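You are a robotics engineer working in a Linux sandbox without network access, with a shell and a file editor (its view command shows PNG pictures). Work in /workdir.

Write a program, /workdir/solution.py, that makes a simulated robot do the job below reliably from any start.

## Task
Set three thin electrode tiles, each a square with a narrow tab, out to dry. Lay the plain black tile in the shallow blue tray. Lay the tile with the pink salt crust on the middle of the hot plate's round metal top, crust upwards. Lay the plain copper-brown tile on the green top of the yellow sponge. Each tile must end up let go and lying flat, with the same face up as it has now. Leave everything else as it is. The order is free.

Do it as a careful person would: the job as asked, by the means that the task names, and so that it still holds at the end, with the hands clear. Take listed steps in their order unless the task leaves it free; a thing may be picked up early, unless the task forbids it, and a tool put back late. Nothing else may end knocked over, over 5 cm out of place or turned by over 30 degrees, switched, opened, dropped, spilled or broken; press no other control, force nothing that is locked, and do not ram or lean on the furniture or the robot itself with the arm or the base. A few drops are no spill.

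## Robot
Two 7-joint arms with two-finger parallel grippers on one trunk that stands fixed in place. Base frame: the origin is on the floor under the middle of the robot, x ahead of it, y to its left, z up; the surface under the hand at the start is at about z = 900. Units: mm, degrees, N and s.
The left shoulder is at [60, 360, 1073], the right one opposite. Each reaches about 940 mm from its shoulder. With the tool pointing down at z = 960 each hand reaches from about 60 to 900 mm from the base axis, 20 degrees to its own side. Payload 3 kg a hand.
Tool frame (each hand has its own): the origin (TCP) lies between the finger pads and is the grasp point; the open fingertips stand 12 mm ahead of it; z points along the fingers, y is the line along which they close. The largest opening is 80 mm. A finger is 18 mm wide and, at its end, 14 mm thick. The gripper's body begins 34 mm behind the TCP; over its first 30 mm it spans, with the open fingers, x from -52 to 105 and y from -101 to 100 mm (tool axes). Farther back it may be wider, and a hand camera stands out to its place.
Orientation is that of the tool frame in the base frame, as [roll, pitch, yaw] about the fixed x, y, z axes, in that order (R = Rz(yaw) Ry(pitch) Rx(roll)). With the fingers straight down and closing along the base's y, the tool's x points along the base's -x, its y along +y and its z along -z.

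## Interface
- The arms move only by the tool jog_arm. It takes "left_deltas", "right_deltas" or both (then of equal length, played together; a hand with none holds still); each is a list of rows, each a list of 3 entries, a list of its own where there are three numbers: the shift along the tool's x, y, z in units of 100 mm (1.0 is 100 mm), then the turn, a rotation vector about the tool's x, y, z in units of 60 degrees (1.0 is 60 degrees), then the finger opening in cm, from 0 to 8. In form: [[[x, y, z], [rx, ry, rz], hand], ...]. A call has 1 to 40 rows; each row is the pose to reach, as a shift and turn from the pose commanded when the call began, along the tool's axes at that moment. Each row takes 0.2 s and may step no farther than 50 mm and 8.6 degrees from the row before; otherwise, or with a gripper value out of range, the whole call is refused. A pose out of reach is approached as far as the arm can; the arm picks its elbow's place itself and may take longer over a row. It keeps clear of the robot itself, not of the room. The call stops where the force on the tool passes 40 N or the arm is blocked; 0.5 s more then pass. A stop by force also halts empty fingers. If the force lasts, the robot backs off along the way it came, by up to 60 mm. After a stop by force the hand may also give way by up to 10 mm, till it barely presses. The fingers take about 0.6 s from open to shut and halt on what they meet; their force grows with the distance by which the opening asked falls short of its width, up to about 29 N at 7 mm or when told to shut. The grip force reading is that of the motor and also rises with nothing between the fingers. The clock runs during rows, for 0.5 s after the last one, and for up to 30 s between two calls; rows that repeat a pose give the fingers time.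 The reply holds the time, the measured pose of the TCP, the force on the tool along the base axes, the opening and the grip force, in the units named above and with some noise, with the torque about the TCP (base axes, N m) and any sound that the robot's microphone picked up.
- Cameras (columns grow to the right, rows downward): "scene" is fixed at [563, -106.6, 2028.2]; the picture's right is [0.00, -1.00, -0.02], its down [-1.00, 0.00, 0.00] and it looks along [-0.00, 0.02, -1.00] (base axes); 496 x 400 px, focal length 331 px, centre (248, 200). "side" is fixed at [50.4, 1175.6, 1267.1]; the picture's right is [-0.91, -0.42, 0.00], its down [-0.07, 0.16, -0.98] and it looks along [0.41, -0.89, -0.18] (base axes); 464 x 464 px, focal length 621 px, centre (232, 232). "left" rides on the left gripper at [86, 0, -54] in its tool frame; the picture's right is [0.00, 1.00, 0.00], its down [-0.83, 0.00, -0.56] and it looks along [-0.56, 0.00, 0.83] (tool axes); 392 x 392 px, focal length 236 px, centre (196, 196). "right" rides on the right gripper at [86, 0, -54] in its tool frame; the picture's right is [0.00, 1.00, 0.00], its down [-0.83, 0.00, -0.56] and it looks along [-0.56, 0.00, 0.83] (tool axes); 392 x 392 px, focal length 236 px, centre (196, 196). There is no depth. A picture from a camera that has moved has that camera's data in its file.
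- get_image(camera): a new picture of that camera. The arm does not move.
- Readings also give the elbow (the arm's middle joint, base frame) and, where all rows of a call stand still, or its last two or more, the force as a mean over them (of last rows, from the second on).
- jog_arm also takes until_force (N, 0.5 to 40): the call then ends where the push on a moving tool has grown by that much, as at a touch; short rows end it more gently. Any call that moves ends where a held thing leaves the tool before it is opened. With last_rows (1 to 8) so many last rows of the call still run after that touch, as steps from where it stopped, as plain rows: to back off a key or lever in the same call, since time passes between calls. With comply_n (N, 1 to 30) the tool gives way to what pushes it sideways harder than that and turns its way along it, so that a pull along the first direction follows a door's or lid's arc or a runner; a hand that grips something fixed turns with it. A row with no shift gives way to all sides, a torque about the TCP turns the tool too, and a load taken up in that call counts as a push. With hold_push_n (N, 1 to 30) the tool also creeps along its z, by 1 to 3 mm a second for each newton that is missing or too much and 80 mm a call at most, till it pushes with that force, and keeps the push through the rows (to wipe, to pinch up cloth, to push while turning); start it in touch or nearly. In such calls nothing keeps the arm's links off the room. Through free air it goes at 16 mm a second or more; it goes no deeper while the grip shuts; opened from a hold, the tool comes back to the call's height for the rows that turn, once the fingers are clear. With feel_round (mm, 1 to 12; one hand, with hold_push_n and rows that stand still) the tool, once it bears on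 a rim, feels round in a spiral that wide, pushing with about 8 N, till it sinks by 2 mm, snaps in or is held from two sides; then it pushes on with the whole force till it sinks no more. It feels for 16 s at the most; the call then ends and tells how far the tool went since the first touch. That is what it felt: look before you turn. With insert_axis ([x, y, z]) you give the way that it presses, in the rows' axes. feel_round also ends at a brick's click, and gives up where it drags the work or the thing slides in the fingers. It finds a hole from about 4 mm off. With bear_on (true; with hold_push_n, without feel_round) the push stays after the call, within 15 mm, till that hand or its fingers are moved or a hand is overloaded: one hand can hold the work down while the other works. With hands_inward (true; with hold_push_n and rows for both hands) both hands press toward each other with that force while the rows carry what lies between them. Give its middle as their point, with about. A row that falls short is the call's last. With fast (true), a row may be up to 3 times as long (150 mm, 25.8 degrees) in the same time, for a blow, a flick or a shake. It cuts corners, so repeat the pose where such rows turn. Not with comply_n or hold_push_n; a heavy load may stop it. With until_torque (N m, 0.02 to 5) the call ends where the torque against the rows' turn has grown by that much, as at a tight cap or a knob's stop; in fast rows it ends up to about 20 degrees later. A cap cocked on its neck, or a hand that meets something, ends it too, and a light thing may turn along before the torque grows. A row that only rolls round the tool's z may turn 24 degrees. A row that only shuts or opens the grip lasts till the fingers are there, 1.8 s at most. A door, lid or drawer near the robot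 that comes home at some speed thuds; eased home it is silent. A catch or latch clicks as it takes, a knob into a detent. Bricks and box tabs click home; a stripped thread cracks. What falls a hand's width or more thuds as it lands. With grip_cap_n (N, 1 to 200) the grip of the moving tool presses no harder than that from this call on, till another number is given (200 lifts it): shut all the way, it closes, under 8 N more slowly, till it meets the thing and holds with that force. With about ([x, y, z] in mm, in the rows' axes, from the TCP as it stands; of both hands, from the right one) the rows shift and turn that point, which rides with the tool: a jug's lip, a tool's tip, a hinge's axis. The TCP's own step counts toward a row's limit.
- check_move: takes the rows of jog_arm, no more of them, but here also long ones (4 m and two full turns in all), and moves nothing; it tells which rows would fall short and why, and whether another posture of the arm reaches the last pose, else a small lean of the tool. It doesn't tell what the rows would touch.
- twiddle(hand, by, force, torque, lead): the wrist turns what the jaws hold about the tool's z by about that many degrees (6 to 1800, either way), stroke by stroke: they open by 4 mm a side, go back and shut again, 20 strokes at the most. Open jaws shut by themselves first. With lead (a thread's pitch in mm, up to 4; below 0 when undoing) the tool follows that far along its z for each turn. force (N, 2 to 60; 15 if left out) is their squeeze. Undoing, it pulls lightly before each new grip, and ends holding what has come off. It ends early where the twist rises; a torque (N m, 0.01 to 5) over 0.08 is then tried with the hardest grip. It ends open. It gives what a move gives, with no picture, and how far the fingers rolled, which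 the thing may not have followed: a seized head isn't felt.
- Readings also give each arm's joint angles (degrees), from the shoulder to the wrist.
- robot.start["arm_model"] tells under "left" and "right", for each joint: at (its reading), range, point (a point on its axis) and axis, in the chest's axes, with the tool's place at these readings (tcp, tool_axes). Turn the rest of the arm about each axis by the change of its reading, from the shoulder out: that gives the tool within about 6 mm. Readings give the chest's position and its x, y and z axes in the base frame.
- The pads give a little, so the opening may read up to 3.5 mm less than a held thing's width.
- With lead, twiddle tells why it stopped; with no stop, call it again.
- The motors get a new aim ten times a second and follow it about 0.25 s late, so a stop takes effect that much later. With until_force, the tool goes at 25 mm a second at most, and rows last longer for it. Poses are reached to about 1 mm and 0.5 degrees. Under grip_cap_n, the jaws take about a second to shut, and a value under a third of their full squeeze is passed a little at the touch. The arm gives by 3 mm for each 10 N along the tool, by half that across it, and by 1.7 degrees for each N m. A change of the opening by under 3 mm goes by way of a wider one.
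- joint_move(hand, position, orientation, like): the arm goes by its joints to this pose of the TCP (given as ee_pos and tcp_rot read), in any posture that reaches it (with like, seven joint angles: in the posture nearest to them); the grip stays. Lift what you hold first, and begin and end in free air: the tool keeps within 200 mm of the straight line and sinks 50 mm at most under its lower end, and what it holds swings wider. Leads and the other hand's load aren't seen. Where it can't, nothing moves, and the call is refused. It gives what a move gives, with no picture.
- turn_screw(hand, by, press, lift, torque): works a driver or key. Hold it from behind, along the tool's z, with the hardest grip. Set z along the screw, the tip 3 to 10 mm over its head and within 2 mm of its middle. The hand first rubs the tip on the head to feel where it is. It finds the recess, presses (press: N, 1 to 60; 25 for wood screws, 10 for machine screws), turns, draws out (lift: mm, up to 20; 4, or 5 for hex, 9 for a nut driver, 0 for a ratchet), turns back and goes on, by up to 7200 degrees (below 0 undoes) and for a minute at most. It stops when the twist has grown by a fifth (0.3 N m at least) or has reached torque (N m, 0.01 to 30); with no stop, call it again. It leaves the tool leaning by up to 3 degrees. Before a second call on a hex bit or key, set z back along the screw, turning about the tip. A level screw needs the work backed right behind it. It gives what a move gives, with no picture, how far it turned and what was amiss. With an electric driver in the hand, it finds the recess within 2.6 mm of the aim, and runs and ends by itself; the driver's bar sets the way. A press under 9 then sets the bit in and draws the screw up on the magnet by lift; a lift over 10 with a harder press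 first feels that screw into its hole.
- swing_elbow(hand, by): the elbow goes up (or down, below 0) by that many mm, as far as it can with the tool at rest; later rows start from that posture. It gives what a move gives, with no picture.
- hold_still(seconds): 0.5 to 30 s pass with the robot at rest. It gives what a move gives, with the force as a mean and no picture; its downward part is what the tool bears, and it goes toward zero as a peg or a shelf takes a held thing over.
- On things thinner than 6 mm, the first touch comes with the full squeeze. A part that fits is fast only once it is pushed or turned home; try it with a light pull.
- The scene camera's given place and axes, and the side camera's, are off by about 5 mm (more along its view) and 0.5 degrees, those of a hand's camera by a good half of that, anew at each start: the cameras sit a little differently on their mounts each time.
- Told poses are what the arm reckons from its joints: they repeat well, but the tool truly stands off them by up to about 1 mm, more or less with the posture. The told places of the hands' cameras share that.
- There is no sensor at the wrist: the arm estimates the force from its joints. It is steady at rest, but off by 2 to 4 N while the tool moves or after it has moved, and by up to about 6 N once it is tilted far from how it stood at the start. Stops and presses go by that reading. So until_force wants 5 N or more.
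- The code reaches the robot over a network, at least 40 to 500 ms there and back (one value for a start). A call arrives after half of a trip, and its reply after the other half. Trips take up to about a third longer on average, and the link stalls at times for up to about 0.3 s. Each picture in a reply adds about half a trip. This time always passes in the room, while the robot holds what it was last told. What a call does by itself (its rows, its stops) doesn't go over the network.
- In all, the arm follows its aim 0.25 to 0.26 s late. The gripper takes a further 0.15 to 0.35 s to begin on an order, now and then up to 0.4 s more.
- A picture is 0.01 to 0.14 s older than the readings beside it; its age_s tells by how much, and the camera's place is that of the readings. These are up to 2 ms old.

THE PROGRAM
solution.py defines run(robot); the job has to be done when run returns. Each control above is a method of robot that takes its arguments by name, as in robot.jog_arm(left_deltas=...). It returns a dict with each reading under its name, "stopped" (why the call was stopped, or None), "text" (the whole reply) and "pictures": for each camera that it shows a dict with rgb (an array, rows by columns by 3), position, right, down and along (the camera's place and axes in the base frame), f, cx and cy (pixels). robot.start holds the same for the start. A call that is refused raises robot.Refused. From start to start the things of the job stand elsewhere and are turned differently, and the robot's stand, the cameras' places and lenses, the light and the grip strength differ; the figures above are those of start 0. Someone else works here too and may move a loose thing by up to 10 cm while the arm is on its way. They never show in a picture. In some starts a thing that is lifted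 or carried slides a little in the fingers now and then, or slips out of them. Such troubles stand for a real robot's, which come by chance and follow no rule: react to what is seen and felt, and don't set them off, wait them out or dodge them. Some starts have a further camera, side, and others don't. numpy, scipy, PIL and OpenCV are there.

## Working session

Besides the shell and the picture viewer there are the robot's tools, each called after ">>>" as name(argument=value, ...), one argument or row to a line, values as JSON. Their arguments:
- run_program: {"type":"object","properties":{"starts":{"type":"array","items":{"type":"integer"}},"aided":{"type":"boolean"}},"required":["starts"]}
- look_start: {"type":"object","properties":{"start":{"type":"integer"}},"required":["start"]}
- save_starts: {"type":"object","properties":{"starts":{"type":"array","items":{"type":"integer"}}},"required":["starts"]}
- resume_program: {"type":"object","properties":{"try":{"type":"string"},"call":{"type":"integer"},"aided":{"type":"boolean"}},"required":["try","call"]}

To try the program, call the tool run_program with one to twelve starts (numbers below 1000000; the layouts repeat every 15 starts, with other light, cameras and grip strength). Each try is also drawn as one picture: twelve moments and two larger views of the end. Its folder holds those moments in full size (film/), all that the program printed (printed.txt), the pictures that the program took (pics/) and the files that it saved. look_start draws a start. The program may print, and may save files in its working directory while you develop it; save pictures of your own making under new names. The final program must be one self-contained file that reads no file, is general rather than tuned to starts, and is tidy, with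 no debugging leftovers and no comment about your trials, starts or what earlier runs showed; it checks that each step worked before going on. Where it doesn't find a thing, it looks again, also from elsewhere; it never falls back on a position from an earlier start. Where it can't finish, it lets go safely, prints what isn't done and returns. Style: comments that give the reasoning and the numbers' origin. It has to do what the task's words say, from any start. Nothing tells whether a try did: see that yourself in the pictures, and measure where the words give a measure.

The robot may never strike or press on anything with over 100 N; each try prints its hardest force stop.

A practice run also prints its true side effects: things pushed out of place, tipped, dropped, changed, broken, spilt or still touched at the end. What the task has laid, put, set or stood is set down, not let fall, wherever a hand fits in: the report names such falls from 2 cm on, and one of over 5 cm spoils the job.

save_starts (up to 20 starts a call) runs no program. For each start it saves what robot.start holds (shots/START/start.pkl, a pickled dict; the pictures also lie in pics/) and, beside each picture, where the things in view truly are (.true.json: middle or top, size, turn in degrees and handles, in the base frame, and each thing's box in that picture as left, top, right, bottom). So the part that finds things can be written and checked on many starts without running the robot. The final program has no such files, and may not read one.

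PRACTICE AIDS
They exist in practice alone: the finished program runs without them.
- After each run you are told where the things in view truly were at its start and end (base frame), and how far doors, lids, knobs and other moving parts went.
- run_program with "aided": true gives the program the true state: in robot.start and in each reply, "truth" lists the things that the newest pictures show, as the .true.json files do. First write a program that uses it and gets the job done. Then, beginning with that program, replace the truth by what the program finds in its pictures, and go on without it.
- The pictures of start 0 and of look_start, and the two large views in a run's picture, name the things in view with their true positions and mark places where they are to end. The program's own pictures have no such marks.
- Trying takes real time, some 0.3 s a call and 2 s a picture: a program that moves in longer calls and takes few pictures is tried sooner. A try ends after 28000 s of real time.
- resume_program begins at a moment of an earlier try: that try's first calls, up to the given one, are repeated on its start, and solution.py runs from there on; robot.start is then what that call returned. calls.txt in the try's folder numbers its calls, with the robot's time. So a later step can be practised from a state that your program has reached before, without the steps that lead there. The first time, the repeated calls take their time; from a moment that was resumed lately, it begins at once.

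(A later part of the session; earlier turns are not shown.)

```bash
cd /workdir; cat src/p4_map.py src/p5_plan.py
```

```text
AREA = Grid(140, -700, 2, (510, 700))
LEVELS = np.arange(BENCH - 9, BENCH + 215, 3)
OVERHEAD = (380, 580), (140, 430)


def texture(view):
    """Per pixel: the brightness slope along the base's x and y and the local contrast, normalised."""
    grey = np.sqrt(view.rgb.astype(np.float32).mean(-1) + 8)
    smooth = cv2.GaussianBlur(grey, (0, 0), 1.0)
    du, dv = cv2.Sobel(smooth, -1, 1, 0) / 8, cv2.Sobel(smooth, -1, 0, 1) / 8
    rows, columns = np.indices(grey.shape)
    slope = np.hypot(du, dv)
    normal = np.stack([du, dv, -du * columns - dv * rows], -1) @ view.matrix[:, :2]
    normal *= (slope / (np.linalg.norm(normal, axis=-1) + 1e-9))[..., None]
    layers = np.dstack([normal, 0.7 * (smooth - cv2.GaussianBlur(grey, (0, 0), 2.2))])
    power = cv2.GaussianBlur((layers ** 2).sum(-1), (0, 0), 1.0)
    noise = np.median(power)
    layers /= np.sqrt(power + 3 * noise)[..., None]
    sharp = (slope ** 2 > 10 * noise) & (slope >= 0.8 * cv2.dilate(slope, np.ones((3, 3))))
    sharp &= cv2.erode(view.clear, np.ones((7, 7))) > 0
    return np.float32(np.dstack([layers, np.ones_like(grey)]) * view.clear[..., None]), sharp


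def edge_points(views):
    """The sharp edge pixels of all views as points in space, and which view each came from."""
    layers, sharp = zip(*map(texture, views))
    pixels = [np.argwhere(s)[:, ::-1] for s in sharp]
    source = np.concatenate([np.full(len(p), i) for i, p in enumerate(pixels)])
    own = unit(np.concatenate([l[s][:, :3] for l, s in zip(layers, sharp)]))
    slants = np.concatenate([np.float32(v.rays(p)) for v, p in zip(views, pixels)])
    slants /= np.minimum(slants[:, 2:], -0.05)
    eyes = np.float32([v.position for v in views])[source]
    scores = np.zeros((len(LEVELS), len(source)), np.int8)
    for row, z in zip(scores, LEVELS):
        total = sum(view.onto(l, AREA, z) for view, l in zip(views, layers))
        votes = sample(total, AREA.index(eyes + slants * (z - eyes[:, 2:]))[:, ::-1])
        row[:] = np.clip(100 * (votes[:, :3] * own).sum(1) / (votes[:, 3] + 3), 0, 127).round()
    del layers
    best, score = scores.argmax(0), scores.max(0)
    good = score > 42
    for level, row in enumerate(scores):
        good &= (np.abs(best - level) <= 4) | (row < 0.8 * score)
    return (eyes + slants * (LEVELS[best][:, None] - eyes[:, 2:]))[good], source[good]


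def edge_cloud(views):
    points, source = edge_points(views)
    tree, witnesses = cKDTree(points * [1, 1, 0.7]), []
    for part in np.array_split(tree.data, 10):
        sources = np.sort(np.r_[source, -1][tree.query(part, 24, distance_upper_bound=3.5)[1]], 1)
        witnesses.append((np.diff(sources, axis=1, prepend=-1) > 0).sum(1))
    points = points[np.concatenate(witnesses) >= 3]
    return points[cKDTree(points).query_ball_point(points, 12, return_length=True) >= 20]


def tangents(view, centres, radius):
    """The two places where a view's sight grazes an upright cylinder (complex x + iy)."""
    towards = np.complex64(view.position[0] + 1j * view.position[1]) - centres
    distance = np.abs(towards) + np.float32(1e-3)
    share = np.minimum(radius / distance, 1)
    across = 1j * np.sqrt(1 - share ** 2)
    points = centres + radius * towards / distance * np.stack([share + across, share - across])
    return np.stack([points.real, points.imag], -1), distance > radius + 50


def side_votes(views, layers, centres, radius):
    total = 0
    for view, layer in zip(views, layers):
        points, aslant = tangents(view, centres, radius)
        total = total + sample(layer, AREA.index(points)[..., ::-1]) * aslant[..., None]
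    return (total[..., 0] / (total[..., 1] + 3)).min(0)


def vessel_height(views, centre, radius, vote):
    heights, radii, total = np.arange(10, 264, 4.0), np.arange(8, radius + 3), 0
    for view in views:
        points, aslant = tangents(view, centre, radii)
        points = np.broadcast_arrays(points[..., 0], points[..., 1], BENCH + heights[:, None, None])
        layer = np.dstack([view.edges[..., 2], view.clear]).astype(np.float32)
        total = total + sample(layer, view.project(np.stack(points, -1))) * aslant[..., None]
    votes = ndimage.uniform_filter1d(total[..., 0] / (total[..., 1] + 2), 5, 0).min(1).max(1)
    witnesses = total[..., 1].mean((1, 2))
    top = 20
    for height in heights[votes > 0.58 * vote]:
        top = height if 0 < height - top <= 28 else top
    if witnesses[7] < 5:
        return 0
    return 290 if top > min(165, 7 * radius) else top + 8


def vessels(views):
    layers = [sum(view.onto(np.dstack([view.edges[..., 2], view.clear]).astype(np.float32), AREA, z)
                  for z in BENCH + np.arange(18, 63, 5)) / 9 for view in views]
    centres = np.complex64(AREA.places()[::2, ::2] @ [1, 1j])
    radii = np.float32(np.arange(12, 42, 3))
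    votes = np.array([side_votes(views, layers, centres, r) for r in radii])
    peaks = np.argwhere((votes == ndimage.maximum_filter(votes, 3)) & (votes > 0.18))
    nearby = np.array(list(product(np.arange(-4, 5), repeat=3)))
    trials = (centres[tuple(peaks[:, 1:].T)][:, None] + nearby[:, :2] @ [1, 1j],
              radii[peaks[:, 0]][:, None] + nearby[:, 2] / 2)
    votes = np.array([side_votes(views, layers, c, r) for c, r in zip(*trials)])
    centres, radii = (t[np.arange(len(peaks)), votes.argmax(1)] for t in trials)
    found = []
    while len(centres):
        votes = side_votes(views, layers, centres, radii)
        best = votes.argmax()
        if votes[best] < 0.22:
            break
        centre, radius = centres[best], radii[best]
        found.append((centre, radius, votes[best]))
        for view, layer in zip(views, layers):
            for point in tangents(view, centre, radius)[0]:
                ends = AREA.index(view.position[:2] + np.outer([0.6, 1.5], point - view.position[:2]))
                cv2.line(layer, *ends[:, ::-1].round().astype(int).tolist(), (0, 0), 5)
        apart = np.abs(centres - centre) > radius + radii - 3
        centres, radii = centres[apart], radii[apart]
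    return found


def bench_bounds(views):
    total = sum(v.onto(np.dstack([v.edges[..., 0], v.clear]).astype(np.float32), AREA, BENCH) for v in views)
    x, y = AREA.places()[:, 0, 0], AREA.places()[0, :, 1]
    lines = (total[..., 0] / (total[..., 1] + 2))[:, np.abs(y) < 400].mean(1)
    edge = x[np.argmax(lines * (x < 520))]
    return edge, x[np.argmax(lines * (x > edge + 550))]


def unseen(heights, edge, wall, poses):
    """The heights with what the survey cannot see added on the safe side."""
    x, y = np.moveaxis(AREA.places(), -1, 0)
    away = np.min([np.hypot(x - pose[0], y - pose[1]) for pose in poses], 0, initial=999)
    built_in = (x > wall - 3) | (heights > 20) & (x > wall - 45)
    built_in |= (heights > 70) & (x > wall - 170) & (np.abs(y) > 345)
    built_in = ndimage.grey_closing(np.logical_or.accumulate(built_in), (1, 55))
    flanks = (np.abs(y) > 540) & (x > edge + 250) & (away > 140)
    beyond = (np.abs(y) > 695) & (x > edge)
    return np.maximum(heights, np.select([built_in, beyond, flanks], [999, 320, 140]))


def footprint(corners, pose, margin=0):
    corners = placed(np.pad(np.array(corners, float), ((0, 0), (0, 1))), pose)
    cells = [AREA.index(corners)[:, ::-1].round().astype(np.int32)]
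    mask = cv2.fillPoly(np.zeros(AREA.shape, np.uint8), cells, 1)
    return cv2.polylines(mask, cells, True, 1, round(2 * margin / AREA.cell) + 1) > 0


def signed_distance(free):
    return np.float32(ndimage.distance_transform_edt(free) - (ndimage.distance_transform_edt(~free) - 1).clip(0))


class Room:
    """What stands on the bench: a map of heights, and the things whose poses are kept track of."""
    VOXEL = 4

    def __init__(self, views, poses):
        self.poses = poses
        self.vessels = {}
        self.bumps = np.full((1, 6), 9999.0)
        self.edge, self.wall = bench_bounds(views)
        x = AREA.places()[..., 0]
        heights = np.zeros(AREA.shape)
        points = edge_cloud(views)
        cells = AREA.index(points).round().astype(int)
        inside = ((cells >= 0) & (cells < AREA.shape)).all(1)
        np.maximum.at(heights, tuple(cells[inside].T), np.maximum(points[inside, 2] - BENCH, 1))
        taken = x < self.edge + 8
        for thing, pose in poses.items():
            if thing is not PLATE:
                heights[footprint(thing.corners, pose, 8 + 0.6 * thing.height)] = 0
                taken |= footprint(thing.corners, pose)
        heights[x < self.edge + 8] = 0
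        cloud = heights.copy()
        for centre, radius, vote in vessels(views):
            disc = footprint((radius + 3) * RING, flat(centre.real, centre.imag, 0, 0))
            if taken[disc].mean() < 0.04:
                height, known = vessel_height(views, centre, radius, vote), cloud[disc].max()
                top = AREA.places()[disc & (cloud > known - 8)] @ [1, 1j] - centre
                if np.mean(cloud[disc] > 12) > 0.25 and height < known + 45 or radius < 16 and vote < 0.32:
                    height = known
                elif len(set(np.angle(top, deg=True) // 30)) >= 9:
                    height -= 15
                height = max(height, known)
                heights[disc] = np.maximum(heights[disc], height)
                if 18 < radius < 28.7 and 66 < height < 100:
                    self.vessels[round_thing("beaker", radius + 3, height, hollow=22)] = flat(centre.real, centre.imag, BENCH + height, 0)
        if PLATE in poses:
            heights[footprint(PLATE.corners, poses[PLATE])] = PLATE.height
        self.set_heights(unseen(heights, self.edge, self.wall, poses.values()))

    def set_heights(self, heights):
        coarse = ndimage.maximum_filter(heights, 2)[::2, ::2]
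        levels = np.arange(0, 420, self.VOXEL, dtype=np.float32)
        field = np.array([self.VOXEL * signed_distance(coarse < max(z - 1, 7)) for z in levels])
        for i, z in reversed(list(enumerate(levels))):
            squares = field[:i + 1].clip(0) ** 2 + (z - levels[:i + 1, None, None]) ** 2
            field[i] = np.sqrt(squares.min(0)) + np.maximum(field[i], z - coarse).clip(max=0)
        self.heights, self.field = heights, np.moveaxis(field, 0, -1)

    def without(self, vessel):
        room = copy(self)
        room.set_heights(self.heights * ~footprint(vessel.corners, self.vessels[vessel], 16))
        return room

    def distance(self, points, skip=()):
        cells = np.moveaxis(points - [AREA.x, AREA.y, BENCH], -1, 0) / self.VOXEL
        distance = ndimage.map_coordinates(self.field, cells, order=1, mode="nearest")
        for depth, height in OVERHEAD:
            gaps = ([self.wall - depth, BENCH + height] - points[..., ::2]).clip(0)
            distance = np.minimum(distance, np.linalg.norm(gaps, axis=-1))
        for thing in self.poses.keys() - {*TILES, PLATE, *skip}:
            half = np.max(thing.corners, 0)
            rounding = half[0] * (thing.period == 1)
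            local = (points - self.poses[thing][:3]) @ axes_of(self.poses[thing])
            beside = np.linalg.norm(np.maximum(np.abs(local[..., :2]) - half + rounding, 0), axis=-1) - rounding
            distance = np.minimum(distance, np.hypot(beside.clip(0), local[..., 2].clip(0)))
        return distance

    def clearance(self, poses, balls, skip=()):
        centres = placed(balls, poses)
        body = len(HAND_BALLS)
        over_bench = (centres[..., :body, 2] - balls[:body, 3]).min(-1) - BENCH
        return np.minimum((self.distance(centres, skip) - balls[:, 3]).min(-1), over_bench + 5)

    def floor(self, *skip):
        heights = self.heights.copy()
        for thing, pose in self.poses.items():
            if thing not in skip:
                heights[footprint(thing.corners, pose)] = 99
        return np.minimum(AREA.cell * signed_distance(heights < 7), AREA.cell * signed_distance(heights == 0) + 9)


HOVER = 30
CAMERA = np.array([86, 0, -54.0])


def touching(x, y, z, lean, pitch, yaw, opening):
    """Holds that put the lowest part of the fingertips at x, y, z."""
    hold = np.stack(np.broadcast_arrays(x, y, z, 180 + lean, pitch, yaw), -1).astype(float)
    axes = axes_of(hold)
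    slopes, half = axes[..., 2, :2], np.array([9, opening / 2 + 14])
    tip = np.insert(-np.tanh([1.4, 40] * slopes) * half, 2, 12, -1)
    hold[..., :2] -= (axes @ tip[..., None])[..., :2, 0]
    hold[..., 2] += np.abs(slopes) @ half - 12 * axes[..., 2, 2]
    return hold


def room_for(arm, room, poses, balls, skip=()):
    """Clearance of hand and forearm at each pose; out of reach counts as a collision."""
    listed = poses.reshape(-1, 6)
    joints, miss = arm.chain.reach(listed)
    centres, radii = arm.chain.link_balls(joints)
    travel_left = np.minimum(np.abs(joints[..., None] - arm.chain.limits).min((1, 2)), 250 - np.abs(listed[:, 5] - arm.middle))
    parts = np.concatenate([centres, placed(HAND_BALLS, listed)], 1)[..., :2]
    other = np.linalg.norm(parts - arm.chain.points[0, :2] * [1, -1], axis=-1) - np.r_[radii, HAND_BALLS[:, 3]] - 110
    links = np.min([(room.distance(centres) - radii).min(1), 4 * travel_left + 3 - 2 * miss, other.min(1)], 0)
    return np.minimum(room.clearance(poses, balls, skip), links.reshape(poses.shape[:-1]))


def room_over(arm, room, poses, balls, skip=()):
    """The same for poses that the hand comes down to, so with reach to spare above them."""
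    free = room_for(arm, room, np.stack([poses, raised(poses, HOVER + 15)]), balls, skip).min(0)
    novelty = np.linalg.norm(poses[..., None, :] - room.bumps, axis=-1).min(-1) - 20
    return np.minimum(free, novelty).clip(max=25)


def routes(arm, room, goal, balls, cargo=None):
    """Paths to the goal, the best first: curves over the bench, lifted over what stands there."""
    def clearance(poses):
        return np.minimum(room.clearance(poses, balls), (placed(balls, poses)[..., 2] - balls[:, 3]).min(-1) - BENCH)

    start, margin = arm.pose, 50 if cargo is None else 15
    span = np.linalg.norm((goal - start) * [1, 1, 0, 2, 2, 2])
    share = np.linspace(0, 1, int(span / 22) + 3)
    bends = CHANCE.normal(0, span / 4, (36, 1, 6)) * [1, 1, 0, 0, 0, 0] * CHANCE.random((36, 1, 1)) ** 0.5
    bends[24:, 0, 2] = CHANCE.uniform(0, 3 * margin, 12)
    if cargo is None:
        bends[1::2, 0, 3:5] = [180, 0] - (start + goal)[3:5] / 2
    bends[:3] = 0
    paths = start + np.outer(share, goal - start) + (4 * share * (1 - share))[:, None] * bends
    if cargo is not None:
        swing = axes_of(paths[0]) @ cargo
        paths[..., :3] += swing[0] + np.outer(share, swing[-1] - swing[0]) - swing
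    ends = clearance(np.array([start, goal]))
    ramp = np.minimum(ends[0] + 0.4 * span * share, ends[1] + 0.4 * span * (1 - share))
    wanted = np.minimum(ramp, np.resize([margin, 0.6 * margin, 10], (len(paths), 1))) - 1
    lifts = np.zeros(wanted.shape)
    low = np.ones(wanted.shape, bool)
    while low.any():
        low[low] = clearance(paths[low] + lifts[low, None] * np.eye(6)[2]) < wanted[low]
        low &= lifts < 280
        lifts += 6 * low
    paths[:, 1:-1, 2] += ndimage.maximum_filter1d(lifts, 3)[:, 1:-1]
    middles = (paths[:, 1:] + paths[:, :-1]) / 2
    hand = np.minimum(room.clearance(paths[:, 1:], balls), room.clearance(middles, balls))
    links = room_for(arm, room, paths, balls)
    if cargo is not None:
        hand = np.minimum(hand, 2 + (placed(cargo[None], middles)[..., 0, 0] - room.edge) / 3)
    least = min(5, ends[0] - 3, max(0, links[0, -1]) - 3)
    passable = (hand.min(1) > least) & (links > np.minimum(least, links[0, 0] - 3 + span * share / 2)).all(1)
    free = np.minimum(hand, links[:, 1:]).clip(max=margin)
    length = np.linalg.norm(np.diff(paths[..., :3], axis=1), axis=-1).sum(1)
    worth = free.min(1) + free.mean(1) - length / 40 - paths[..., 2].mean(1) * 4 / margin
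    return [paths[i, 1:] for i in np.argsort(-worth) if passable[i]]


def viewpoints(arm, room, target, count, distance, balls):
    """Free poses that show the target to the hand's camera, from places far apart."""
    poses = arm.unwound(CHANCE.uniform([0, 0, 0, 155, -45, 0], [0, 0, 0, 205, 25, 360], (2500, 6)))
    farther = 220 * CHANCE.random(len(poses)) ** 2
    sights = CAMERA + np.outer(distance + farther, [-0.45, 0, 0.89])
    poses[:, :3] = target[:3] - (axes_of(poses) @ sights[..., None])[..., 0]
    free = (room_for(arm, room, poses, balls) > 30) & (poses[:, 2] > target[2] + 60)
    poses, farther = poses[free], farther[free]
    eyes = placed(CAMERA[None], poses)[:, 0]
    effort = np.linalg.norm((poses - arm.pose) * [1, 1, 1, 3, 3, 3], axis=1)
    apart, chosen = np.full(len(poses), 999.0), []
    for _ in range(min(count, len(poses))):
        chosen.append(np.argmax(apart - 0.15 * effort - 0.8 * farther))
        apart = np.minimum(apart, np.linalg.norm(eyes - eyes[chosen[-1]], axis=1))
    return poses[sorted(chosen, key=effort.__getitem__)]


@dataclass
class Grip:
    spots: list      # x, y on the tile and the hand's yaw
    width: float
    opening: float
    tilt: float = 0
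    depth: float = 0

    def fits(self, gap):
        return -5 < gap - self.width < 2

    def holds(self, tile, choice, tilt):
        x, y, yaw = np.array(self.spots)[(choice * len(self.spots)).astype(int) % len(self.spots)].T
        return touching(x, y, -tile.height - self.depth, 0, tilt * self.tilt, yaw, 0)

    def worth(self, arm, room, tile, poses, choice, tilt):
        hands = arm.unwound(compose(poses, self.holds(tile, choice, tilt)))
        return room_over(arm, room, hands, hand_balls(self.opening)) - np.abs(tilt) * self.tilt / 12

    def best(self, arm, room, tile):
        choice, worth = evolve(lambda t: self.worth(arm, room, tile, room.poses[tile], *t.T), [0, -1], [1, 1], 300)
        return worth, self.holds(tile, *choice)


BY_TAB = Grip([(52, 0, 0)], 10, 24)
OVER_EDGE = Grip([(56, 0, 0)], 10, 28, depth=6)
TAB_ASLANT = Grip([(52, 0, 0), (52, 0, 180)], 10, 24, 42)
TAB_IN_AIR = Grip([(56, 0, 0), (56, 0, 180)], 10, 28, 42, depth=6)
BY_SIDES = Grip(list(product((-16, 0, 16), [0], (0, 180))) + list(product([0], (-19, 19), (90, 270))), 62, 80, 42)


TURNS = {TRAY: np.arange(0, 360, 180), SPONGE: np.arange(0, 360, 90), PLATE: np.arange(0, 360, 15)}
UPRIGHT = np.array([54, 0, 9, 180, 0, 0.0])


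def bed(tile, poses, turn):
    """Where the tile is to lie on its target at these poses, turned so much against it."""
    target = TARGETS[tile]
    middle = compose(poses, flat(0, 0, tile.height - target.hollow, turn))
    return compose(middle, flat(-18.5 if target is TRAY else -10, 0, 0, 0))


def laying(arm, tile, hold, beds):
    """The hand's poses at which its fingertips stand 1 mm over what the tile is to lie on."""
    hold = hold.copy()
    hold[2] = touching(0, 0, 1 - tile.height, 0, hold[4], 0, 0)[2]
    return arm.unwound(compose(beds, hold))


def room_to_lay(arm, room, tile, poses, hold=UPRIGHT):
    """The hand's room for each way round (first axis) to lay the tile on its target at these poses."""
    target = TARGETS[tile]
    beds = np.array([bed(tile, poses, turn) for turn in TURNS[target]])
    return room_over(arm, room, laying(arm, tile, hold, beds), HAND_BALLS, [target])


@dataclass
class Slide:
    worth: float
    arm: Arm
    track: np.ndarray
    hold: np.ndarray
    opening: float


def rim_room(floor, thing, poses):
    """The distance from a thing's rim, at each pose, to the nearest thing that it could run into."""
    return sample(floor, AREA.index(placed(thing.outline[::2] * [1, 1, 0, 0], poses))[..., ::-1]).min(-1)


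def plan_slide(arm, room, thing, low, high, worth, ignore=(), opening=30, pitch=0):
    start, skip = room.poses[thing], (thing, *ignore)
    floor, balls = room.floor(*skip), hand_balls(opening)
    share = np.linspace(0, 1, 13)[:, None]

    def unpack(trials):
        goal = start + np.insert(trials[:, :3], [2, 2, 2], 0, 1)
        track = start + share * (goal - start)[:, None]
        track[..., :2] += 6.75 * share * (1 - share) * (np.c_[1 - share, share] @ trials[:, 3:7].reshape(-1, 2, 2))
        return track, touching(0, 0, -thing.hollow, 0, trials[:, 8], trials[:, 7] - start[5], opening)

    def score(trials):
        track, hold = unpack(trials)
        rim = rim_room(floor, thing, track)
        rim += np.maximum(0, 10 - rim[:, :1]) * (1 - share.T) ** 4
        length = np.linalg.norm(np.diff(track[..., :2], axis=1), axis=-1).sum(1)
        hands = compose(track, hold[:, None])
        terms = np.c_[rim.min(1) + 4, 3 * (track[:, 1:, 0].min(1) - room.edge - 14),
                      worth(track[:, -1]), room.clearance(hands, balls, skip).min(1),
                      room_over(arm, room, hands[:, ::12], balls, skip)].clip(max=25)
        effort = length / 100 + np.abs(trials[:, 2]) / 100
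        return 0.9 * terms.min(1) + 0.1 * terms.mean(1) - effort + 3

    bend = np.full(4, 80)
    best, value = evolve(score, [*low, *-bend, arm.middle - 160, -pitch], [*high, *bend, arm.middle + 160, pitch], 1500)
    track, hold = unpack(best[None])
    return Slide(value, arm, track[0], hold[0], opening)


FINGER_PRESS = [-23, -23, -30, -45, -160], [23, 23, 30, 45, 160]


def finger_press(arm, start, trials):
    """Holds with one fingertip of the open hand on the tile; the lean keeps the other one clear."""
    x, y, lean, pitch, yaw = trials.T
    return touching(x, y, 0, lean + np.copysign(6, lean), pitch, arm.middle + yaw - start[5], 80)


def toll(clearance):
    """What a millimetre of the way costs at this clearance."""
    return 1 + 200 * np.exp(-clearance / 4)


@dataclass
class Way:
    cost: float
    track: np.ndarray
    clearance: np.ndarray
    presses: list


def way_out(arms, room, tile):
    """The roomiest way along which a hemmed-in tile can be dragged to where it can be gripped."""
    start = room.poses[tile]
    places = start + np.pad(15 * np.moveaxis(np.mgrid[-16:17, -16:17], 0, -1), ((0, 0), (0, 0), (0, 4)))
    rim = np.minimum(rim_room(room.floor(tile), tile, places), places[..., 0] - room.edge - 30)
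    patches = ndimage.label(rim > min(-2, rim[16, 16] - 2))[0]
    places, rim = places[patches == patches[16, 16]], rim[patches == patches[16, 16]]
    presses = [spread(lambda t: room_over(arm, room, compose(places, finger_press(arm, start, t)), hand_balls(80)),
                      places, *FINGER_PRESS, 160) for arm in arms]
    press = np.max([values for _, values in presses], 0)
    grips = np.max([spread(lambda t: grip.worth(arm, room, tile, places, *t.T), places, [0, -1], [1, 1], 50)[1]
                    for arm in arms for grip in (BY_SIDES, TAB_ASLANT)], 0)
    steps = np.linalg.norm(places[:, None] - places, axis=-1)
    first = np.linalg.norm(places - start, axis=1).argmin()
    costs, before = dijkstra(steps * (steps < 22) * toll(np.minimum(press, rim + 10)), indices=first, return_predecessors=True)
    costs += 150 * toll(grips)
    way = [costs.argmin()]
    while way[0] != first:
        way.insert(0, before[way[0]])
    return Way(costs.min(), places[way], press[way], [best for best, _ in presses])


def plan_drag(arms, room, way):
    """As much of the way as the hand can go without changing its attitude."""
    def plan(arm, track, seeds):
        def score(trials):
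            hands = compose(track, finger_press(arm, track[0], trials)[:, None])
            return np.minimum(room_over(arm, room, hands[:, [0, -1]], hand_balls(80)).min(1),
                              room_for(arm, room, hands, hand_balls(80)).min(1))

        best, value = evolve(score, *FINGER_PRESS, 600, seeds)
        return Slide(value, arm, track, finger_press(arm, track[0], best), 80)

    count = len(way.track)
    while True:
        best = max((plan(arm, way.track[:count], seeds) for arm, seeds in zip(arms, way.presses)), key=lambda p: p.worth)
        if count == 2 or best.worth > min(14, 0.7 * way.clearance[:count].min()):
            return best
        count = max(2, 3 * count // 5)
```

```bash
cd /workdir; sed -n 1,290p src/p6_job.py
```

```text
class Stuck(Exception):
    """The step in hand cannot be finished."""


class Dropped(Exception):
    """The tile has left the fingers."""


@dataclass
class Load:
    arm: Arm
    tile: Thing
    grip: Grip
    hold: np.ndarray    # the hand's pose in the tile's frame
    rim: np.ndarray     # points round the tile in the tool's frame


STATIONS = ([(300, y, -30, 0) for y in (450, 320, 190, 60)]
            + [(420, y, -25, turn) for y, turn in ((60, 70), (190, -70), (320, 70), (450, -70))]
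            + [(540, y, -12, 0) for y in (450, 320, 190, 60)]
            + [(650, y, 0, -35) for y in (40, 170, 300, 430)]
            + [(650, y, -10, 35) for y in (370, 240, 110, -20)])
THINGS = (*TILES, *TARGETS.values())


def window(pose, half):
    return Grid(pose[0] - half, pose[1] - half, 2, (half, half))


def shift_between(a, b, period=360):
    return np.linalg.norm(a[:2] - b[:2]) + 0.7 * abs(wrap(a[5] - b[5], period))


class Job:
    def __init__(self, robot):
        self.robot = robot
        self.arms = [Arm(robot, hand) for hand in HANDS]
        self.poses = {}
        self.room = None
        self.load = None
        self.tray_home = None
        self.vessel_slide = None
        self.undone = {}

    # Seeing

    def picture(self, arm):
        hidden = finger_shapes(arm.pose, arm.gap)
        if self.load:
            square = np.pad(oblong(70, 70), ((0, 0), (0, 1)))
            hidden.append(placed(square, held_at(arm.pose, self.load.hold)))
        return View(self.robot.get_image(camera=arm.hand)["pictures"][arm.hand], hidden)

    def view(self, arm):
        view = self.picture(arm)
        view.prepare(arm.mount, arm.grey)
        return view

    def sweep(self, offset=0):
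        views = []
        for arm in self.arms:
            self.take_turn(arm)
            self.clear_off(arm)
            own = []
            for x, y, pitch, turn in STATIONS:
                arm.move(np.array([x - offset, (y + offset) * arm.side, BENCH + 250, 180, pitch, 180 + turn * arm.side]),
                         wait=1, opening=80)
                own.append(self.picture(arm))
            arm.mount = calibrate(own)
            arm.grey = np.median(np.concatenate([v.rgb[v.clear > 0][::50] for v in own]), 0)
            for view in own:
                view.prepare(arm.mount, arm.grey)
            views += own
        return views

    def views_round(self, place, count, distance):
        arm = self.arm_for(place)
        return [self.view(arm) for pose in viewpoints(arm, self.room, place, count, distance, hand_balls(80))
                if self.travel(arm, pose, 80)]

    def survey(self):
        views = []
        for offset in (0, 50):
            views += self.sweep(offset)
            for thing in THINGS:
                pose = None if thing in self.poses else find(thing, views, AREA, [BENCH + thing.height])
                if pose is not None:
                    self.poses[thing] = pose
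            if len(self.poses) == len(THINGS):
                break
        self.room = Room(views, self.poses)
        if BLACK in self.poses:
            self.room = Room(views + self.views_round(self.poses[BLACK] + [40, 0, 40, 0, 0, 0], 10, 200), self.poses)

    def look(self, arm, thing, within, least=0.25):
        """One picture from where the hand is; true if it shows the thing about where it should be."""
        expected = self.poses[thing]
        pose = find(thing, [self.view(arm)], window(expected, 100 + max(30, within)), [expected[2]], least, expected)
        if pose is None or shift_between(pose, expected, thing.period) > within:
            return False
        self.note(thing, pose)
        return True

    def locate(self, thing):
        """Look for the thing from a few sides, then from farther round, then all over the bench."""
        expected = self.poses.get(thing)
        likely, pose = {BENCH + thing.height}, None
        if expected is not None:
            likely.add(expected[2])
            views = []
            for count, distance, reach in ((3, 180, 80), (6, 240, 150)):
                views += self.views_round(expected, count, distance)
                pose = find(thing, views, window(expected, 70 + reach), likely)
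                if thing in TILES and len(views) > 1:
                    low = np.maximum(expected[:2] - reach, [self.room.edge, -np.inf])
                    pose = find_askew(thing, views, low, low + 2 * reach, pose)
                if pose is not None:
                    break
        if pose is None:
            pose = find(thing, self.sweep(25), AREA, likely)
        if pose is None:
            raise Stuck(f"the {thing.name} is not to be seen")
        self.note(thing, pose)

    def note(self, thing, pose):
        """Keep a new pose; of the yaws that look alike, the one nearest to the old."""
        old = self.poses.get(thing, pose)[5]
        self.poses[thing] = np.r_[pose[:5], old + wrap(pose[5] - old, thing.period)]

    # Moving

    def arm_for(self, pose):
        return self.arms[int(pose[1] < -20)]

    def balls(self, opening):
        if not self.load:
            return hand_balls(opening)
        return np.r_[hand_balls(opening), np.pad(self.load.rim, ((0, 0), (0, 1)), constant_values=2)]

    def clear_off(self, arm):
        if arm.pose[2] < BENCH + 200 and self.room:
            self.park(arm)

    def park(self, arm):
        rest = np.array([260, 640 * arm.side, BENCH + 380, 180, 0, 180])
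        for _ in range(3 if self.room else 0):
            if np.abs(arm.pose - rest).max() > 10 and not self.go(arm, rest):
                arm.move(raised(arm.pose, np.clip(BENCH + 200 - arm.pose[2], -30, 60)), step=15)
        if np.abs(arm.pose - rest).max() > 10:
            arm.move(np.r_[330, arm.pose[1], BENCH + 250, arm.pose[3:]], rest)
        arm.straighten()

    def take_turn(self, arm):
        self.park(self.arms[1 - self.arms.index(arm)])

    def go(self, arm, goal):
        cargo = -self.load.hold[:3] @ axes_of(self.load.hold) if self.load else None
        for path in routes(arm, self.room, goal, self.balls(arm.gap), cargo)[:6]:
            if arm.reaches(path):
                arrived = arm.move(*path, step=25 if self.load else 45, wait=1)
                self.check_hold(arm)
                return arrived
        return False

    def travel(self, arm, goal, opening=None):
        self.take_turn(arm)
        if opening is not None and opening != arm.opening:
            arm.move(arm.pose, opening=opening, grip_cap_n=200)
        arm.stop = None
        if self.go(arm, goal):
            return True
        if arm.stop:
            return False
        if not self.load:
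            self.park(arm)
        return self.go(arm, goal)

    def lower(self, arm, goal, beyond=0):
        """Straight down to the goal, ending at a touch; gives how far above it the hand stopped."""
        goal = np.r_[goal[:5], arm.pose[5] + wrap(goal[5] - arm.pose[5])]
        for _ in range(2):
            if shift_between(arm.pose, goal) > 0.5:
                arm.move(raised(goal, arm.pose[2] - goal[2]), step=20, wait=1)
                self.check_hold(arm)
        for _ in range(2):
            last = [raised(goal, z) for z in np.arange(min(8, arm.pose[2] - goal[2] - 1), -beyond, -2)]
            arm.move(*last, raised(goal, -beyond), step=8, until_force=6)
            self.check_hold(arm)
            if not arm.stop or arm.pose[2] - goal[2] < 3:
                break
        if arm.pose[2] - goal[2] > 2.5:
            self.room.bumps = np.r_[self.room.bumps, [goal]]
        return arm.pose[2] - goal[2]

    def rise(self, arm, height=HOVER):
        arm.move(raised(arm.pose, height), step=12, wait=1)
        self.check_hold(arm)

    def hover(self, arm, thing, goal, opening):
        """Go over a thing and look; true if it still lies where the move was planned for."""
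        planned, above = self.poses[thing], raised(goal, HOVER + thing.hollow)
        if not self.travel(arm, above, opening):
            self.room.bumps = np.r_[self.room.bumps, [goal]]
            return False
        if tilt_of(planned) or self.look(arm, thing, 6):
            return True
        self.locate(thing)
        return shift_between(planned, self.poses[thing], thing.period) < 6 and self.travel(arm, above, opening)

    # Sliding

    def slide(self, thing, plan):
        arm = plan.arm
        if not self.hover(arm, thing, compose(plan.track[0], plan.hold), plan.opening):
            return
        start = self.poses[thing]
        if abs(self.lower(arm, compose(start, plan.hold), 5)) < 4:
            push = {"hold_push_n": 10}
            if plan.opening == 80:
                push = {}
                arm.move(raised(arm.pose, -2))
            track = in_steps(plan.track, 15, 5)
            for part in np.array_split(track, int(np.ceil(len(track) / 9))):
                hands = compose(part, plan.hold)
                hands[:, 2] = arm.pose[2]
                moved = arm.move(*hands, **push)
                self.poses[thing] = held_at(arm.pose, plan.hold) * [1, 1, 0, 1, 1, 1] + [0, 0, start[2], 0, 0, 0]
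                if not moved or push and not self.look(arm, thing, 15, 0.1):
                    break
        self.rise(arm, HOVER + thing.hollow)
        if not self.look(arm, thing, 30):
            self.locate(thing)

    def at_edge(self, tile):
        x, yaw = self.poses[tile][[0, 5]]
        return 15 < x - self.room.edge < 31 and abs(wrap(yaw - 180)) < 14

    def bring_to_edge(self, tile, carrier):
        room = self.room
        for _ in range(12):
            if self.at_edge(tile) and OVER_EDGE.best(carrier, room, tile)[0] > 5:
                return
            x, yaw = room.edge + 24 - self.poses[tile][0], wrap(180 - self.poses[tile][5])

            def plan(*ignore):
                return max((plan_slide(arm, room, tile, [x, -250, yaw - 4], [x, 250, yaw + 4],
                                       lambda goals: OVER_EDGE.worth(carrier, room, tile, goals, 0 * goals[:, 0], 0), ignore)
                            for arm in self.arms), key=lambda p: p.worth + 6 * (p.arm is carrier))

            best = plan()
            if best.worth < 8 and TRAY in self.poses:
                way = plan(TRAY)
                if way.worth > best.worth + 4:
                    self.move_tray_off(tile, way.track)
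                    continue
            if best.worth < 2:
                break
            self.slide(tile, best)
        raise Stuck("it could not be slid to the bench's edge")

    def move_tray(self, reach, turn, worth):
        limits = np.array([reach, reach, turn])
        plan = max((plan_slide(arm, self.room, TRAY, -limits, limits, worth) for arm in self.arms), key=lambda p: p.worth)
        if plan.worth > 0 and self.hover(plan.arm, TRAY, compose(plan.track[0], plan.hold), plan.opening):
            self.tray_home = self.poses[TRAY] if self.tray_home is None else self.tray_home
            self.slide(TRAY, plan)

    def move_tray_off(self, tile, track):
        way = cKDTree(placed(tile.outline * [1, 1, 0, 0], track)[..., :2].reshape(-1, 2))
        self.move_tray(160, 20, lambda goals: way.query(placed(TRAY.outline[::3] * [1, 1, 0, 0], goals)[..., :2])[0].min(1) - 5)

    def make_room_at_tray(self):
        """Where the hand would not fit over the tray, nudge the tray by so little that it may stay there."""
        def free(poses):
            return np.max([room_to_lay(arm, self.room, BLACK, poses).max(0) for arm in self.arms], 0)

        if self.tray_home is None and free(self.poses[TRAY]) < 4:
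            self.move_tray(20, 12, lambda goals: 10 + free(goals))

    def put_tray_back(self):
        for _ in range(5):
            if self.tray_home is None or shift_between(self.tray_home, self.poses[TRAY]) < 8:
                self.tray_home = None
                return
            way = (self.tray_home - self.poses[TRAY])[[0, 1, 5]]
            plan = max((plan_slide(arm, self.room, TRAY, way, way, lambda goals: np.full(len(goals), 25))
                        for arm in self.arms), key=lambda p: p.worth)
            if plan.worth > 0:
```

```bash
cd /workdir; sed -n 291,540p src/p6_job.py; cat src/t_debug.py src/t_slip.py src/t_moved.py
```

```text
                self.slide(TRAY, plan)
        raise Stuck("it could not be slid there")

    def shift_vessel(self, vessel, plan):
        """Take a vessel by its sides and move it along the track, all but touching the bench."""
        arm, goal = plan.arm, compose(plan.track[0], plan.hold)
        if not self.travel(arm, raised(goal, HOVER + vessel.hollow), 80):
            return False
        moved = False
        if self.lower(arm, goal) < 3:
            arm.move(arm.pose, opening=0, grip_cap_n=5, wait=8)
            if abs(arm.gap - 2 * np.max(vessel.corners)) < 14:
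                arm.move(arm.pose, grip_cap_n=15, wait=2)
                moved = arm.move(*raised(compose(plan.track, plan.hold), 1), step=10, wait=1)
                arm.move(raised(arm.pose, -1))
                self.poses[vessel] = held_at(arm.pose, plan.hold)
            arm.move(arm.pose, opening=80, wait=3)
        self.rise(arm, HOVER + vessel.hollow)
        return moved

    def move_vessel_off(self, tile, way):
        """Move a small vessel aside if that opens a much roomier way for the tile."""
        near = [v for v, pose in self.room.vessels.items() if np.linalg.norm((pose - way.track[0])[:2]) < 190]
        for vessel in near:
            room = self.room.without(vessel)
            better = way_out(self.arms, room, tile)
            if better.cost > way.cost / 2:
                continue
            self.room, self.poses[vessel] = room, room.vessels[vessel]
            track = cKDTree(better.track[:, :2])
            plan = max((plan_slide(arm, room, vessel, [-250, -250, 0], [250, 250, 0],
                                   lambda goals: (track.query(goals[:, :2])[0] - 70) / 5, opening=80, pitch=25)
                        for arm in self.arms), key=lambda p: p.worth)
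            self.vessel_slide = vessel, plan
            return plan.worth > 3 and self.shift_vessel(vessel, plan)
        return False

    def put_vessel_back(self):
        vessel, plan = self.vessel_slide
        for _ in range(4):
            stands = np.linalg.norm((plan.track - self.poses[vessel])[:, :2], axis=1)
            if stands[0] < 10:
                return
            track = np.r_[[self.poses[vessel]], plan.track[:max(1, stands.argmin())][::-1]]
            self.shift_vessel(vessel, Slide(0, plan.arm, track, plan.hold, 80))
        raise Stuck("it could not be gripped")

    # Carrying

    def at_rest(self, tile, pose):
        """Where a tile that is let go at this pose comes to lie: on the bench or on one of the targets."""
        cell, level = tuple(AREA.index(pose).astype(int).clip(0, np.array(AREA.shape) - 1)), BENCH
        for target in self.poses.keys() & TARGETS.values():
            if footprint(target.corners, self.poses[target])[cell]:
                level = self.poses[target][2] - target.hollow
        return flat(*pose[:2], level + tile.height, pose[5])

    def check_hold(self, arm):
        """Raises Dropped where the hand should hold a tile and its opening shows that it doesn't."""
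        if self.load and not (self.load.grip.fits(arm.gap) and "left the tool" not in (arm.stop or "")):
            self.release(arm)
            raise Dropped

    def pick(self, arm, tile, grip, hold):
        goal = arm.unwound(compose(self.poses[tile], hold))
        wide = self.room.clearance(raised(goal, HOVER), hand_balls(80)) > 10
        if not self.hover(arm, tile, goal, 80 if wide else grip.opening):
            return False
        arm.move(arm.pose, opening=grip.opening)
        pose = self.poses[tile]
        allowance = 2.5 + grip.depth * (grip is TAB_IN_AIR)
        if self.lower(arm, compose(pose, hold), 0 if grip.depth else 4) < allowance:
            arm.move(arm.pose, opening=0, grip_cap_n=5, wait=6)
            arm.move(arm.pose, grip_cap_n=200, wait=2)
            if grip.fits(arm.gap):
                rim = placed(tile.outline[::4] * [1, 1, 0, 0], pose)
                self.load = Load(arm, tile, grip, hold_of(pose, arm.pose), (rim - arm.pose[:3]) @ axes_of(arm.pose))
                self.rise(arm, 16 + grip.depth)
                return True
            arm.move(arm.pose, opening=grip.opening)
        self.rise(arm)
        self.locate(tile)
        return False

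    def release(self, arm):
        load, self.load = self.load, None
        self.poses[load.tile] = self.at_rest(load.tile, held_at(arm.pose, load.hold))
        arm.move(arm.pose, opening=load.grip.opening, wait=2)
        self.rise(arm, 40)
        self.locate(load.tile)

    def set_aside(self, arm):
        """Put the tile in the hand down on a free patch, where its tab can be taken."""
        tile, hold, room = self.load.tile, self.load.hold, self.room
        floor, target, carrier = room.floor(tile), self.poses[TARGETS[tile]], self.carrier(tile)

        def score(trials):
            spots = np.insert(trials, [2, 2, 2], [BENCH + tile.height, 0, 0], 1)
            hands = laying(arm, tile, hold, spots)
            free = np.min([sample(floor, AREA.index(spots)[:, ::-1]).clip(max=100) - 75,
                           room_over(arm, room, hands, hand_balls(self.load.grip.opening)),
                           BY_TAB.worth(carrier, room, tile, spots, 0 * trials[:, 0], 0)], 0)
            return (free - np.linalg.norm((hands - arm.pose) * [1, 1, 0, 0, 0, 1], axis=1) / 60
                    - np.linalg.norm((spots - target)[:, :2], axis=1) / 60)

        for _ in range(4):
            (x, y, yaw), _ = evolve(score, [room.edge + 75, -400, 0], [room.edge + 230, 400, 360])
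            spot = flat(x, y, BENCH + tile.height, yaw)
            goal = laying(arm, tile, hold, spot)
            droop = max(0, BENCH - placed(self.load.rim, goal)[:, 2].min())
            if self.travel(arm, raised(goal, 15 + droop)):
                break
            self.rise(arm, 25)
        else:
            goal = raised(arm.pose, goal[2] - arm.pose[2])
        self.lower(arm, goal)
        self.release(arm)

    def carrier(self, tile):
        """The arm on the target's side, unless the target is too near its shoulder or hemmed in."""
        pose = self.poses[TARGETS[tile]]
        return max(self.arms, key=lambda arm: min(12, room_to_lay(arm, self.room, tile, pose).max())
                   + 3 * (arm is self.arm_for(pose)))

    def lay(self, arm):
        tile, hold = self.load.tile, self.load.hold
        target = TARGETS[tile]
        turns = TURNS[target]
        for shift, height, within in 2 * ((50, 13, 30), (10, 90, 30), (30, 200, 160)):
            free = room_to_lay(arm, self.room, tile, self.poses[target], hold)
            effort = np.abs(arm.unwound(np.array([compose(bed(tile, self.poses[target], t), hold) for t in turns])) - arm.pose)[:, 5]
            best = np.argmax(np.where(turns % target.period, free / 2, free) - effort / 40)
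            pose = bed(tile, self.poses[target], turns[best])
            lookout = laying(arm, tile, hold, compose(pose, flat(-shift, 0, height + target.hollow, 0)))
            if free[best] < -2 or room_for(arm, self.room, lookout, self.balls(10)) < 8:
                continue
            if self.travel(arm, lookout) and self.look(arm, target, within) and within == 30:
                if self.lower(arm, laying(arm, tile, hold, bed(tile, self.poses[target], turns[best]))) < 3:
                    return self.release(arm)
                self.rise(arm, 13 + target.hollow)
                break
        self.set_aside(arm)
        self.locate(target)

    # The job

    def best_grip(self, tile, *grips):
        return max(((*grip.best(arm, self.room, tile), arm, grip) for arm in self.arms for grip in grips),
                   key=lambda option: option[0])

    def free_up(self, tile):
        """One step towards getting a hemmed-in tile out; false where it had best be gripped as it lies."""
        way = way_out(self.arms, self.room, tile)
        if way.cost > 5000 and not self.vessel_slide and self.move_vessel_off(tile, way):
            return True
        if len(way.track) > 1:
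            plan = plan_drag(self.arms, self.room, way)
            if plan.worth > -2:
                self.slide(tile, plan)
                return True
        return False

    def fetch(self, tile):
        """One step towards having the tile on its target."""
        if tile is BLACK:
            self.make_room_at_tray()
        carrier, pose = self.carrier(tile), self.poses[tile]
        perched = tilt_of(pose) or pose[2] > BENCH + tile.height + 3
        if not perched:
            grip = BY_TAB if tile is BLACK else OVER_EDGE
            if grip is OVER_EDGE:
                self.bring_to_edge(tile, carrier)
            worth, hold = grip.best(carrier, self.room, tile)
            if worth > 15 or grip is OVER_EDGE:
                if self.pick(carrier, tile, grip, hold):
                    self.lay(carrier)
                return
        worth, hold, arm, grip = self.best_grip(tile, *([TAB_IN_AIR] if perched else [BY_SIDES, TAB_ASLANT]))
        if worth < 10 and not perched and self.free_up(tile):
            return
        if worth < -2:
            raise Stuck("there is no room for the hand round it")
        if self.pick(arm, tile, grip, hold):
            self.set_aside(arm)

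    def laid(self, tile):
        pose, target = self.poses[tile], TARGETS[tile]
        misses = np.array([pose - bed(tile, self.poses[target], turn) for turn in TURNS[target]])
        miss = misses[np.abs(wrap(misses[:, 5])).argmin()]
        return not tilt_of(pose) and abs(miss[2]) < 3 and np.linalg.norm(miss[:2]) < 12

    def look_again(self, tile):
        """A tile that still lies level at its target's height has gone along with the target, if at all."""
        before, target = self.poses[tile], TARGETS[tile]
        self.locate(tile)
        after = self.poses[tile]
        if target is not PLATE and abs(after[2] - before[2]) < 2 and not tilt_of(after):
            self.poses[target] = compose(after, hold_of(before, self.poses[target]))

    def settle(self, tile):
        for thing in {tile, TARGETS[tile]} - self.poses.keys():
            self.locate(thing)
        if self.laid(tile):
            self.look_again(tile)
        for _ in range(20):
            if self.laid(tile):
                return
            with suppress(Dropped):
                self.fetch(tile)
        raise Stuck("it took too many attempts")

    def let_go(self):
        """After a step has broken off: lower whatever is held till it rests, open the hands and lift them."""
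        load, self.load = self.load, None
        if load:
            load.arm.move(raised(load.arm.pose, BENCH + 12 - load.arm.pose[2]), step=5, until_force=6)
            self.poses[load.tile] = self.at_rest(load.tile, held_at(load.arm.pose, load.hold))
        for arm in self.arms:
            arm.move(arm.pose, opening=arm.opening or min(arm.gap + 16, 80), wait=3)
            arm.move(raised(arm.pose, np.clip(BENCH + 120 - arm.pose[2], 0, 50)), step=12)

    def attempt(self, what, step, *things):
        self.undone.pop(what, None)
        try:
            step(*things)
        except (Stuck, self.robot.Refused) as trouble:
            self.undone[what] = trouble
            self.let_go()

    def work(self):
        self.survey()
        for _ in range(2):
            for tile, target in TARGETS.items():
                self.attempt(f"laying the {tile.name} on the {target.name}", self.settle, tile)
                if self.tray_home is not None and not (BLACK in self.poses and self.laid(BLACK)):
                    self.attempt("putting the tray back", self.put_tray_back)
        if self.vessel_slide:
            self.attempt("putting the beaker back", self.put_vessel_back)
        for arm in self.arms:
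            self.attempt(f"parking the {arm.hand} arm", self.park, arm)
        for what, why in self.undone.items():
            print(f"Not done: {what}; {why}.")


def run(robot):
    Job(robot).work()


import time as _t, pickle as _pk, traceback as _tb
_L = open('log.txt', 'w'); _D = [0]; _S = {'truth': {}, 'n': 0, 't': 0}; _P = []
np.set_printoptions(suppress=True, linewidth=200, precision=1)
_N = {'black tile': 'graphite electrode', 'salt tile': 'salt-crusted titanium electrode', 'copper tile': 'copper electrode', 'blue tray': 'parts tray', 'sponge': 'sponge', 'beaker': 'small beaker'}
def _f(a):
    if isinstance(a, Thing): return a.name.split()[0]
    if isinstance(a, Arm): return a.hand[0]
    if isinstance(a, Grip): return 'grip%d/%d' % (a.width, a.depth)
    if isinstance(a, Way): return 'way(%.0f to %s %s)' % (a.cost, _f(a.track[-1]), _f(a.clearance))
    if isinstance(a, Slide): return 'slide(%s %.0f to %s hold %s)' % (a.arm.hand[0], a.worth, _f(a.track[-1]), _f(a.hold))
    if isinstance(a, np.ndarray): return '[' + ' '.join('%.0f' % v for v in a) + ']' if a.ndim == 1 else 'arr'
    if isinstance(a, float): return '%.2f' % a
    if isinstance(a, tuple): return '(' + ','.join(map(_f, a)) + ')'
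    if isinstance(a, (list, Job, Room, Grid)) or callable(a): return ''
    return str(a)
def _log(*a): print('%4.0f' % _S['t'], ' ' * _D[0], *a, file=_L, flush=True)
def _err(thing, pose):
    t = _S['truth'].get(_N.get(thing.name))
    if not t: return ''
    c = np.array(t['centre'], float); y = t.get('yaw', 0)
    if thing.height < 5: y -= 90; c[:2] -= 18.5 * np.array([np.cos(np.radians(y)), np.sin(np.radians(y))])
    return 'err %.1f %.1f %.1f z%.1f' % (pose[0] - c[0], pose[1] - c[1], wrap(pose[5] - y, 90 if thing is SPONGE else thing.period), c[2])
def _wrap(owner, name, head=True, extra=None):
    f = owner[name] if isinstance(owner, dict) else getattr(owner, name)
    def g(*a, **k):
        text = name + ' ' + ' '.join(filter(None, map(_f, a)))
        if head: _log(text)
        _D[0] += 1
        try: r = f(*a, **k)
        finally: _D[0] -= 1
        if not head or r is not None: _log(*(['='] if head else [text, '=']), _f(r), extra(a, r) if extra else '')
        return r
    if isinstance(owner, dict): owner[name] = g
    else: setattr(owner, name, g)
for _n in 'survey locate slide pick set_aside lay bring_to_edge move_tray look_again let_go put_tray_back fetch release free_up shift_vessel move_vessel_off'.split():
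    if hasattr(Job, _n): _wrap(Job, _n)
_wrap(Job, 'go', False, lambda a, r: 'q4 %.0f' % a[1].joints[3])
_wrap(Job, 'lower', False, lambda a, r: a[1].stop and 'touch')
_wrap(globals(), 'way_out', False); _wrap(globals(), 'plan_drag', False)
_wrap(Grip, 'best', False); _wrap(globals(), 'plan_slide', False)
_search = search
def search(*a):
    r = _search(*a); _S['score'] = max(_S['score'], r[0]); return r
_refine = refine
def refine(*a):
    r = _refine(*a); _S['share'].append('%.2f' % r[1]); return r
_find = find
def find(thing, views, grid, tops, *a):
    _S['score'] = 0; _S['share'] = []; r = _find(thing, views, grid, tops, *a)
    _log('find', _f(thing), len(views), '#%d' % _S['n'], '%.2f' % _S['score'], '/'.join(_S['share']), *(['NONE'] if r is None else [_f(r), _err(thing, r)]))
    if len(views) < 9: _P.append((_S['n'], thing.name, [(v.rgb, v.matrix, v.clear, v.position, v.lens, v.grey) for v in views], (grid.x, grid.y, grid.cell, grid.shape, list(tops), a), r, _S['truth'].get(_N.get(thing.name))))
    return r
class _Robot:
    def __init__(s, r): s.r = r; s.start = r.start; s.Refused = r.Refused
    def __getattr__(s, n):
        def g(**k):
            r = getattr(s.r, n)(**k); _S['t'] = r.get('time_s', _S['t']); _S['n'] += n == 'get_image'
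            tr = r.get('truth')
            if tr: _S['truth'].update({t['name']: t for t in (tr['things'] if isinstance(tr, dict) else tr)})
            if n == 'check_move' and 'fall short' in r['text']: _log('CHECK', r['text'][:160])
            if n == 'joint_move': _log('JOINT', k['hand'], np.round(k['like']), r[k['hand'] + '_joint angles'])
            if r.get('stopped') and 'as much as' not in r['stopped']: _log('STOP', r['stopped'][:90])
            return r
        return g
_Room = Room.__init__
def _room(self, views, poses):
    _Room(self, views, poses); _log('room', self.edge, self.wall, [_f(p) + '%.0f' % v.corners[0, 0] for v, p in self.vessels.items() if p[0] > self.edge + 400]); _pk.dump((self.edge, self.wall, self.heights.astype('f2'), {t.name: p for t, p in poses.items()}), open('room.pkl', 'wb'))
    _pk.dump([(v.rgb, v.lens, v.told, v.position, v.axes, v.matrix, np.packbits(v.clear), v.grey) for v in views], open('views.pkl', 'wb'))
Room.__init__ = _room
_pic = Job.picture
def _picture(self, arm):
    v = _pic(self, arm)
    if self.load: _log('inhand', _err(self.load.tile, held_at(arm.pose, self.load.hold)), 'exp z%.1f' % (held_at(arm.pose, self.load.hold)[2] - self.load.tile.height / 2), 'tilt', _S['truth'].get(_N[self.load.tile.name], {}).get('tilt'), 'gap', arm.gap)
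    return v
Job.picture = _picture
_run = run
def run(robot):
    try: _run(_Robot(robot))
    except Exception: _log(_tb.format_exc()); print(_tb.format_exc()[-300:])
    _pk.dump(_P, open('looks.pkl', 'wb')); _log('END')

_look0 = Job.look
_done = set()
def _look(self, arm, thing, within, least=0.25):
    r = _look0(self, arm, thing, within, least)
    if self.load and within == 30 and self.load.tile not in _done:
        _done.add(self.load.tile); _log('FORCED SLIP')
        pose = held_at(arm.pose, self.load.hold); s = SHIFT[self.load.tile]
        arm.move(arm.pose + (compose(pose, flat(s, 0, 0, 0)) - pose), wait=1)
        arm.move(arm.pose, opening=20, wait=3); self.check_hold(arm)
    return r
SHIFT = {COPPER: float(np.random.default_rng().uniform(-5, 12)), SALT: float(np.random.default_rng().uniform(-12, 10)), BLACK: float(np.random.default_rng().uniform(5, 35))}
Job.look = _look

_sv = Job.survey
_lay0 = Job.lay
_done = set()
def _lay(self, arm):
    tile = self.load.tile; target = TARGETS[tile]
    if target is not PLATE and tile not in _done:
        _done.add(tile); a = np.random.default_rng(int(self.poses[target][1] * 100) % 1000).uniform(-1.6, 1.6)
        self.poses[target] = self.poses[target] + flat(-30 * np.cos(a) * 0 + 60 * np.cos(a), 95 * np.sin(a) + 30 * np.sign(a), 0, 15)
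        _log('CORRUPT', _f(self.poses[target]))
    return _lay0(self, arm)
Job.lay = _lay
```

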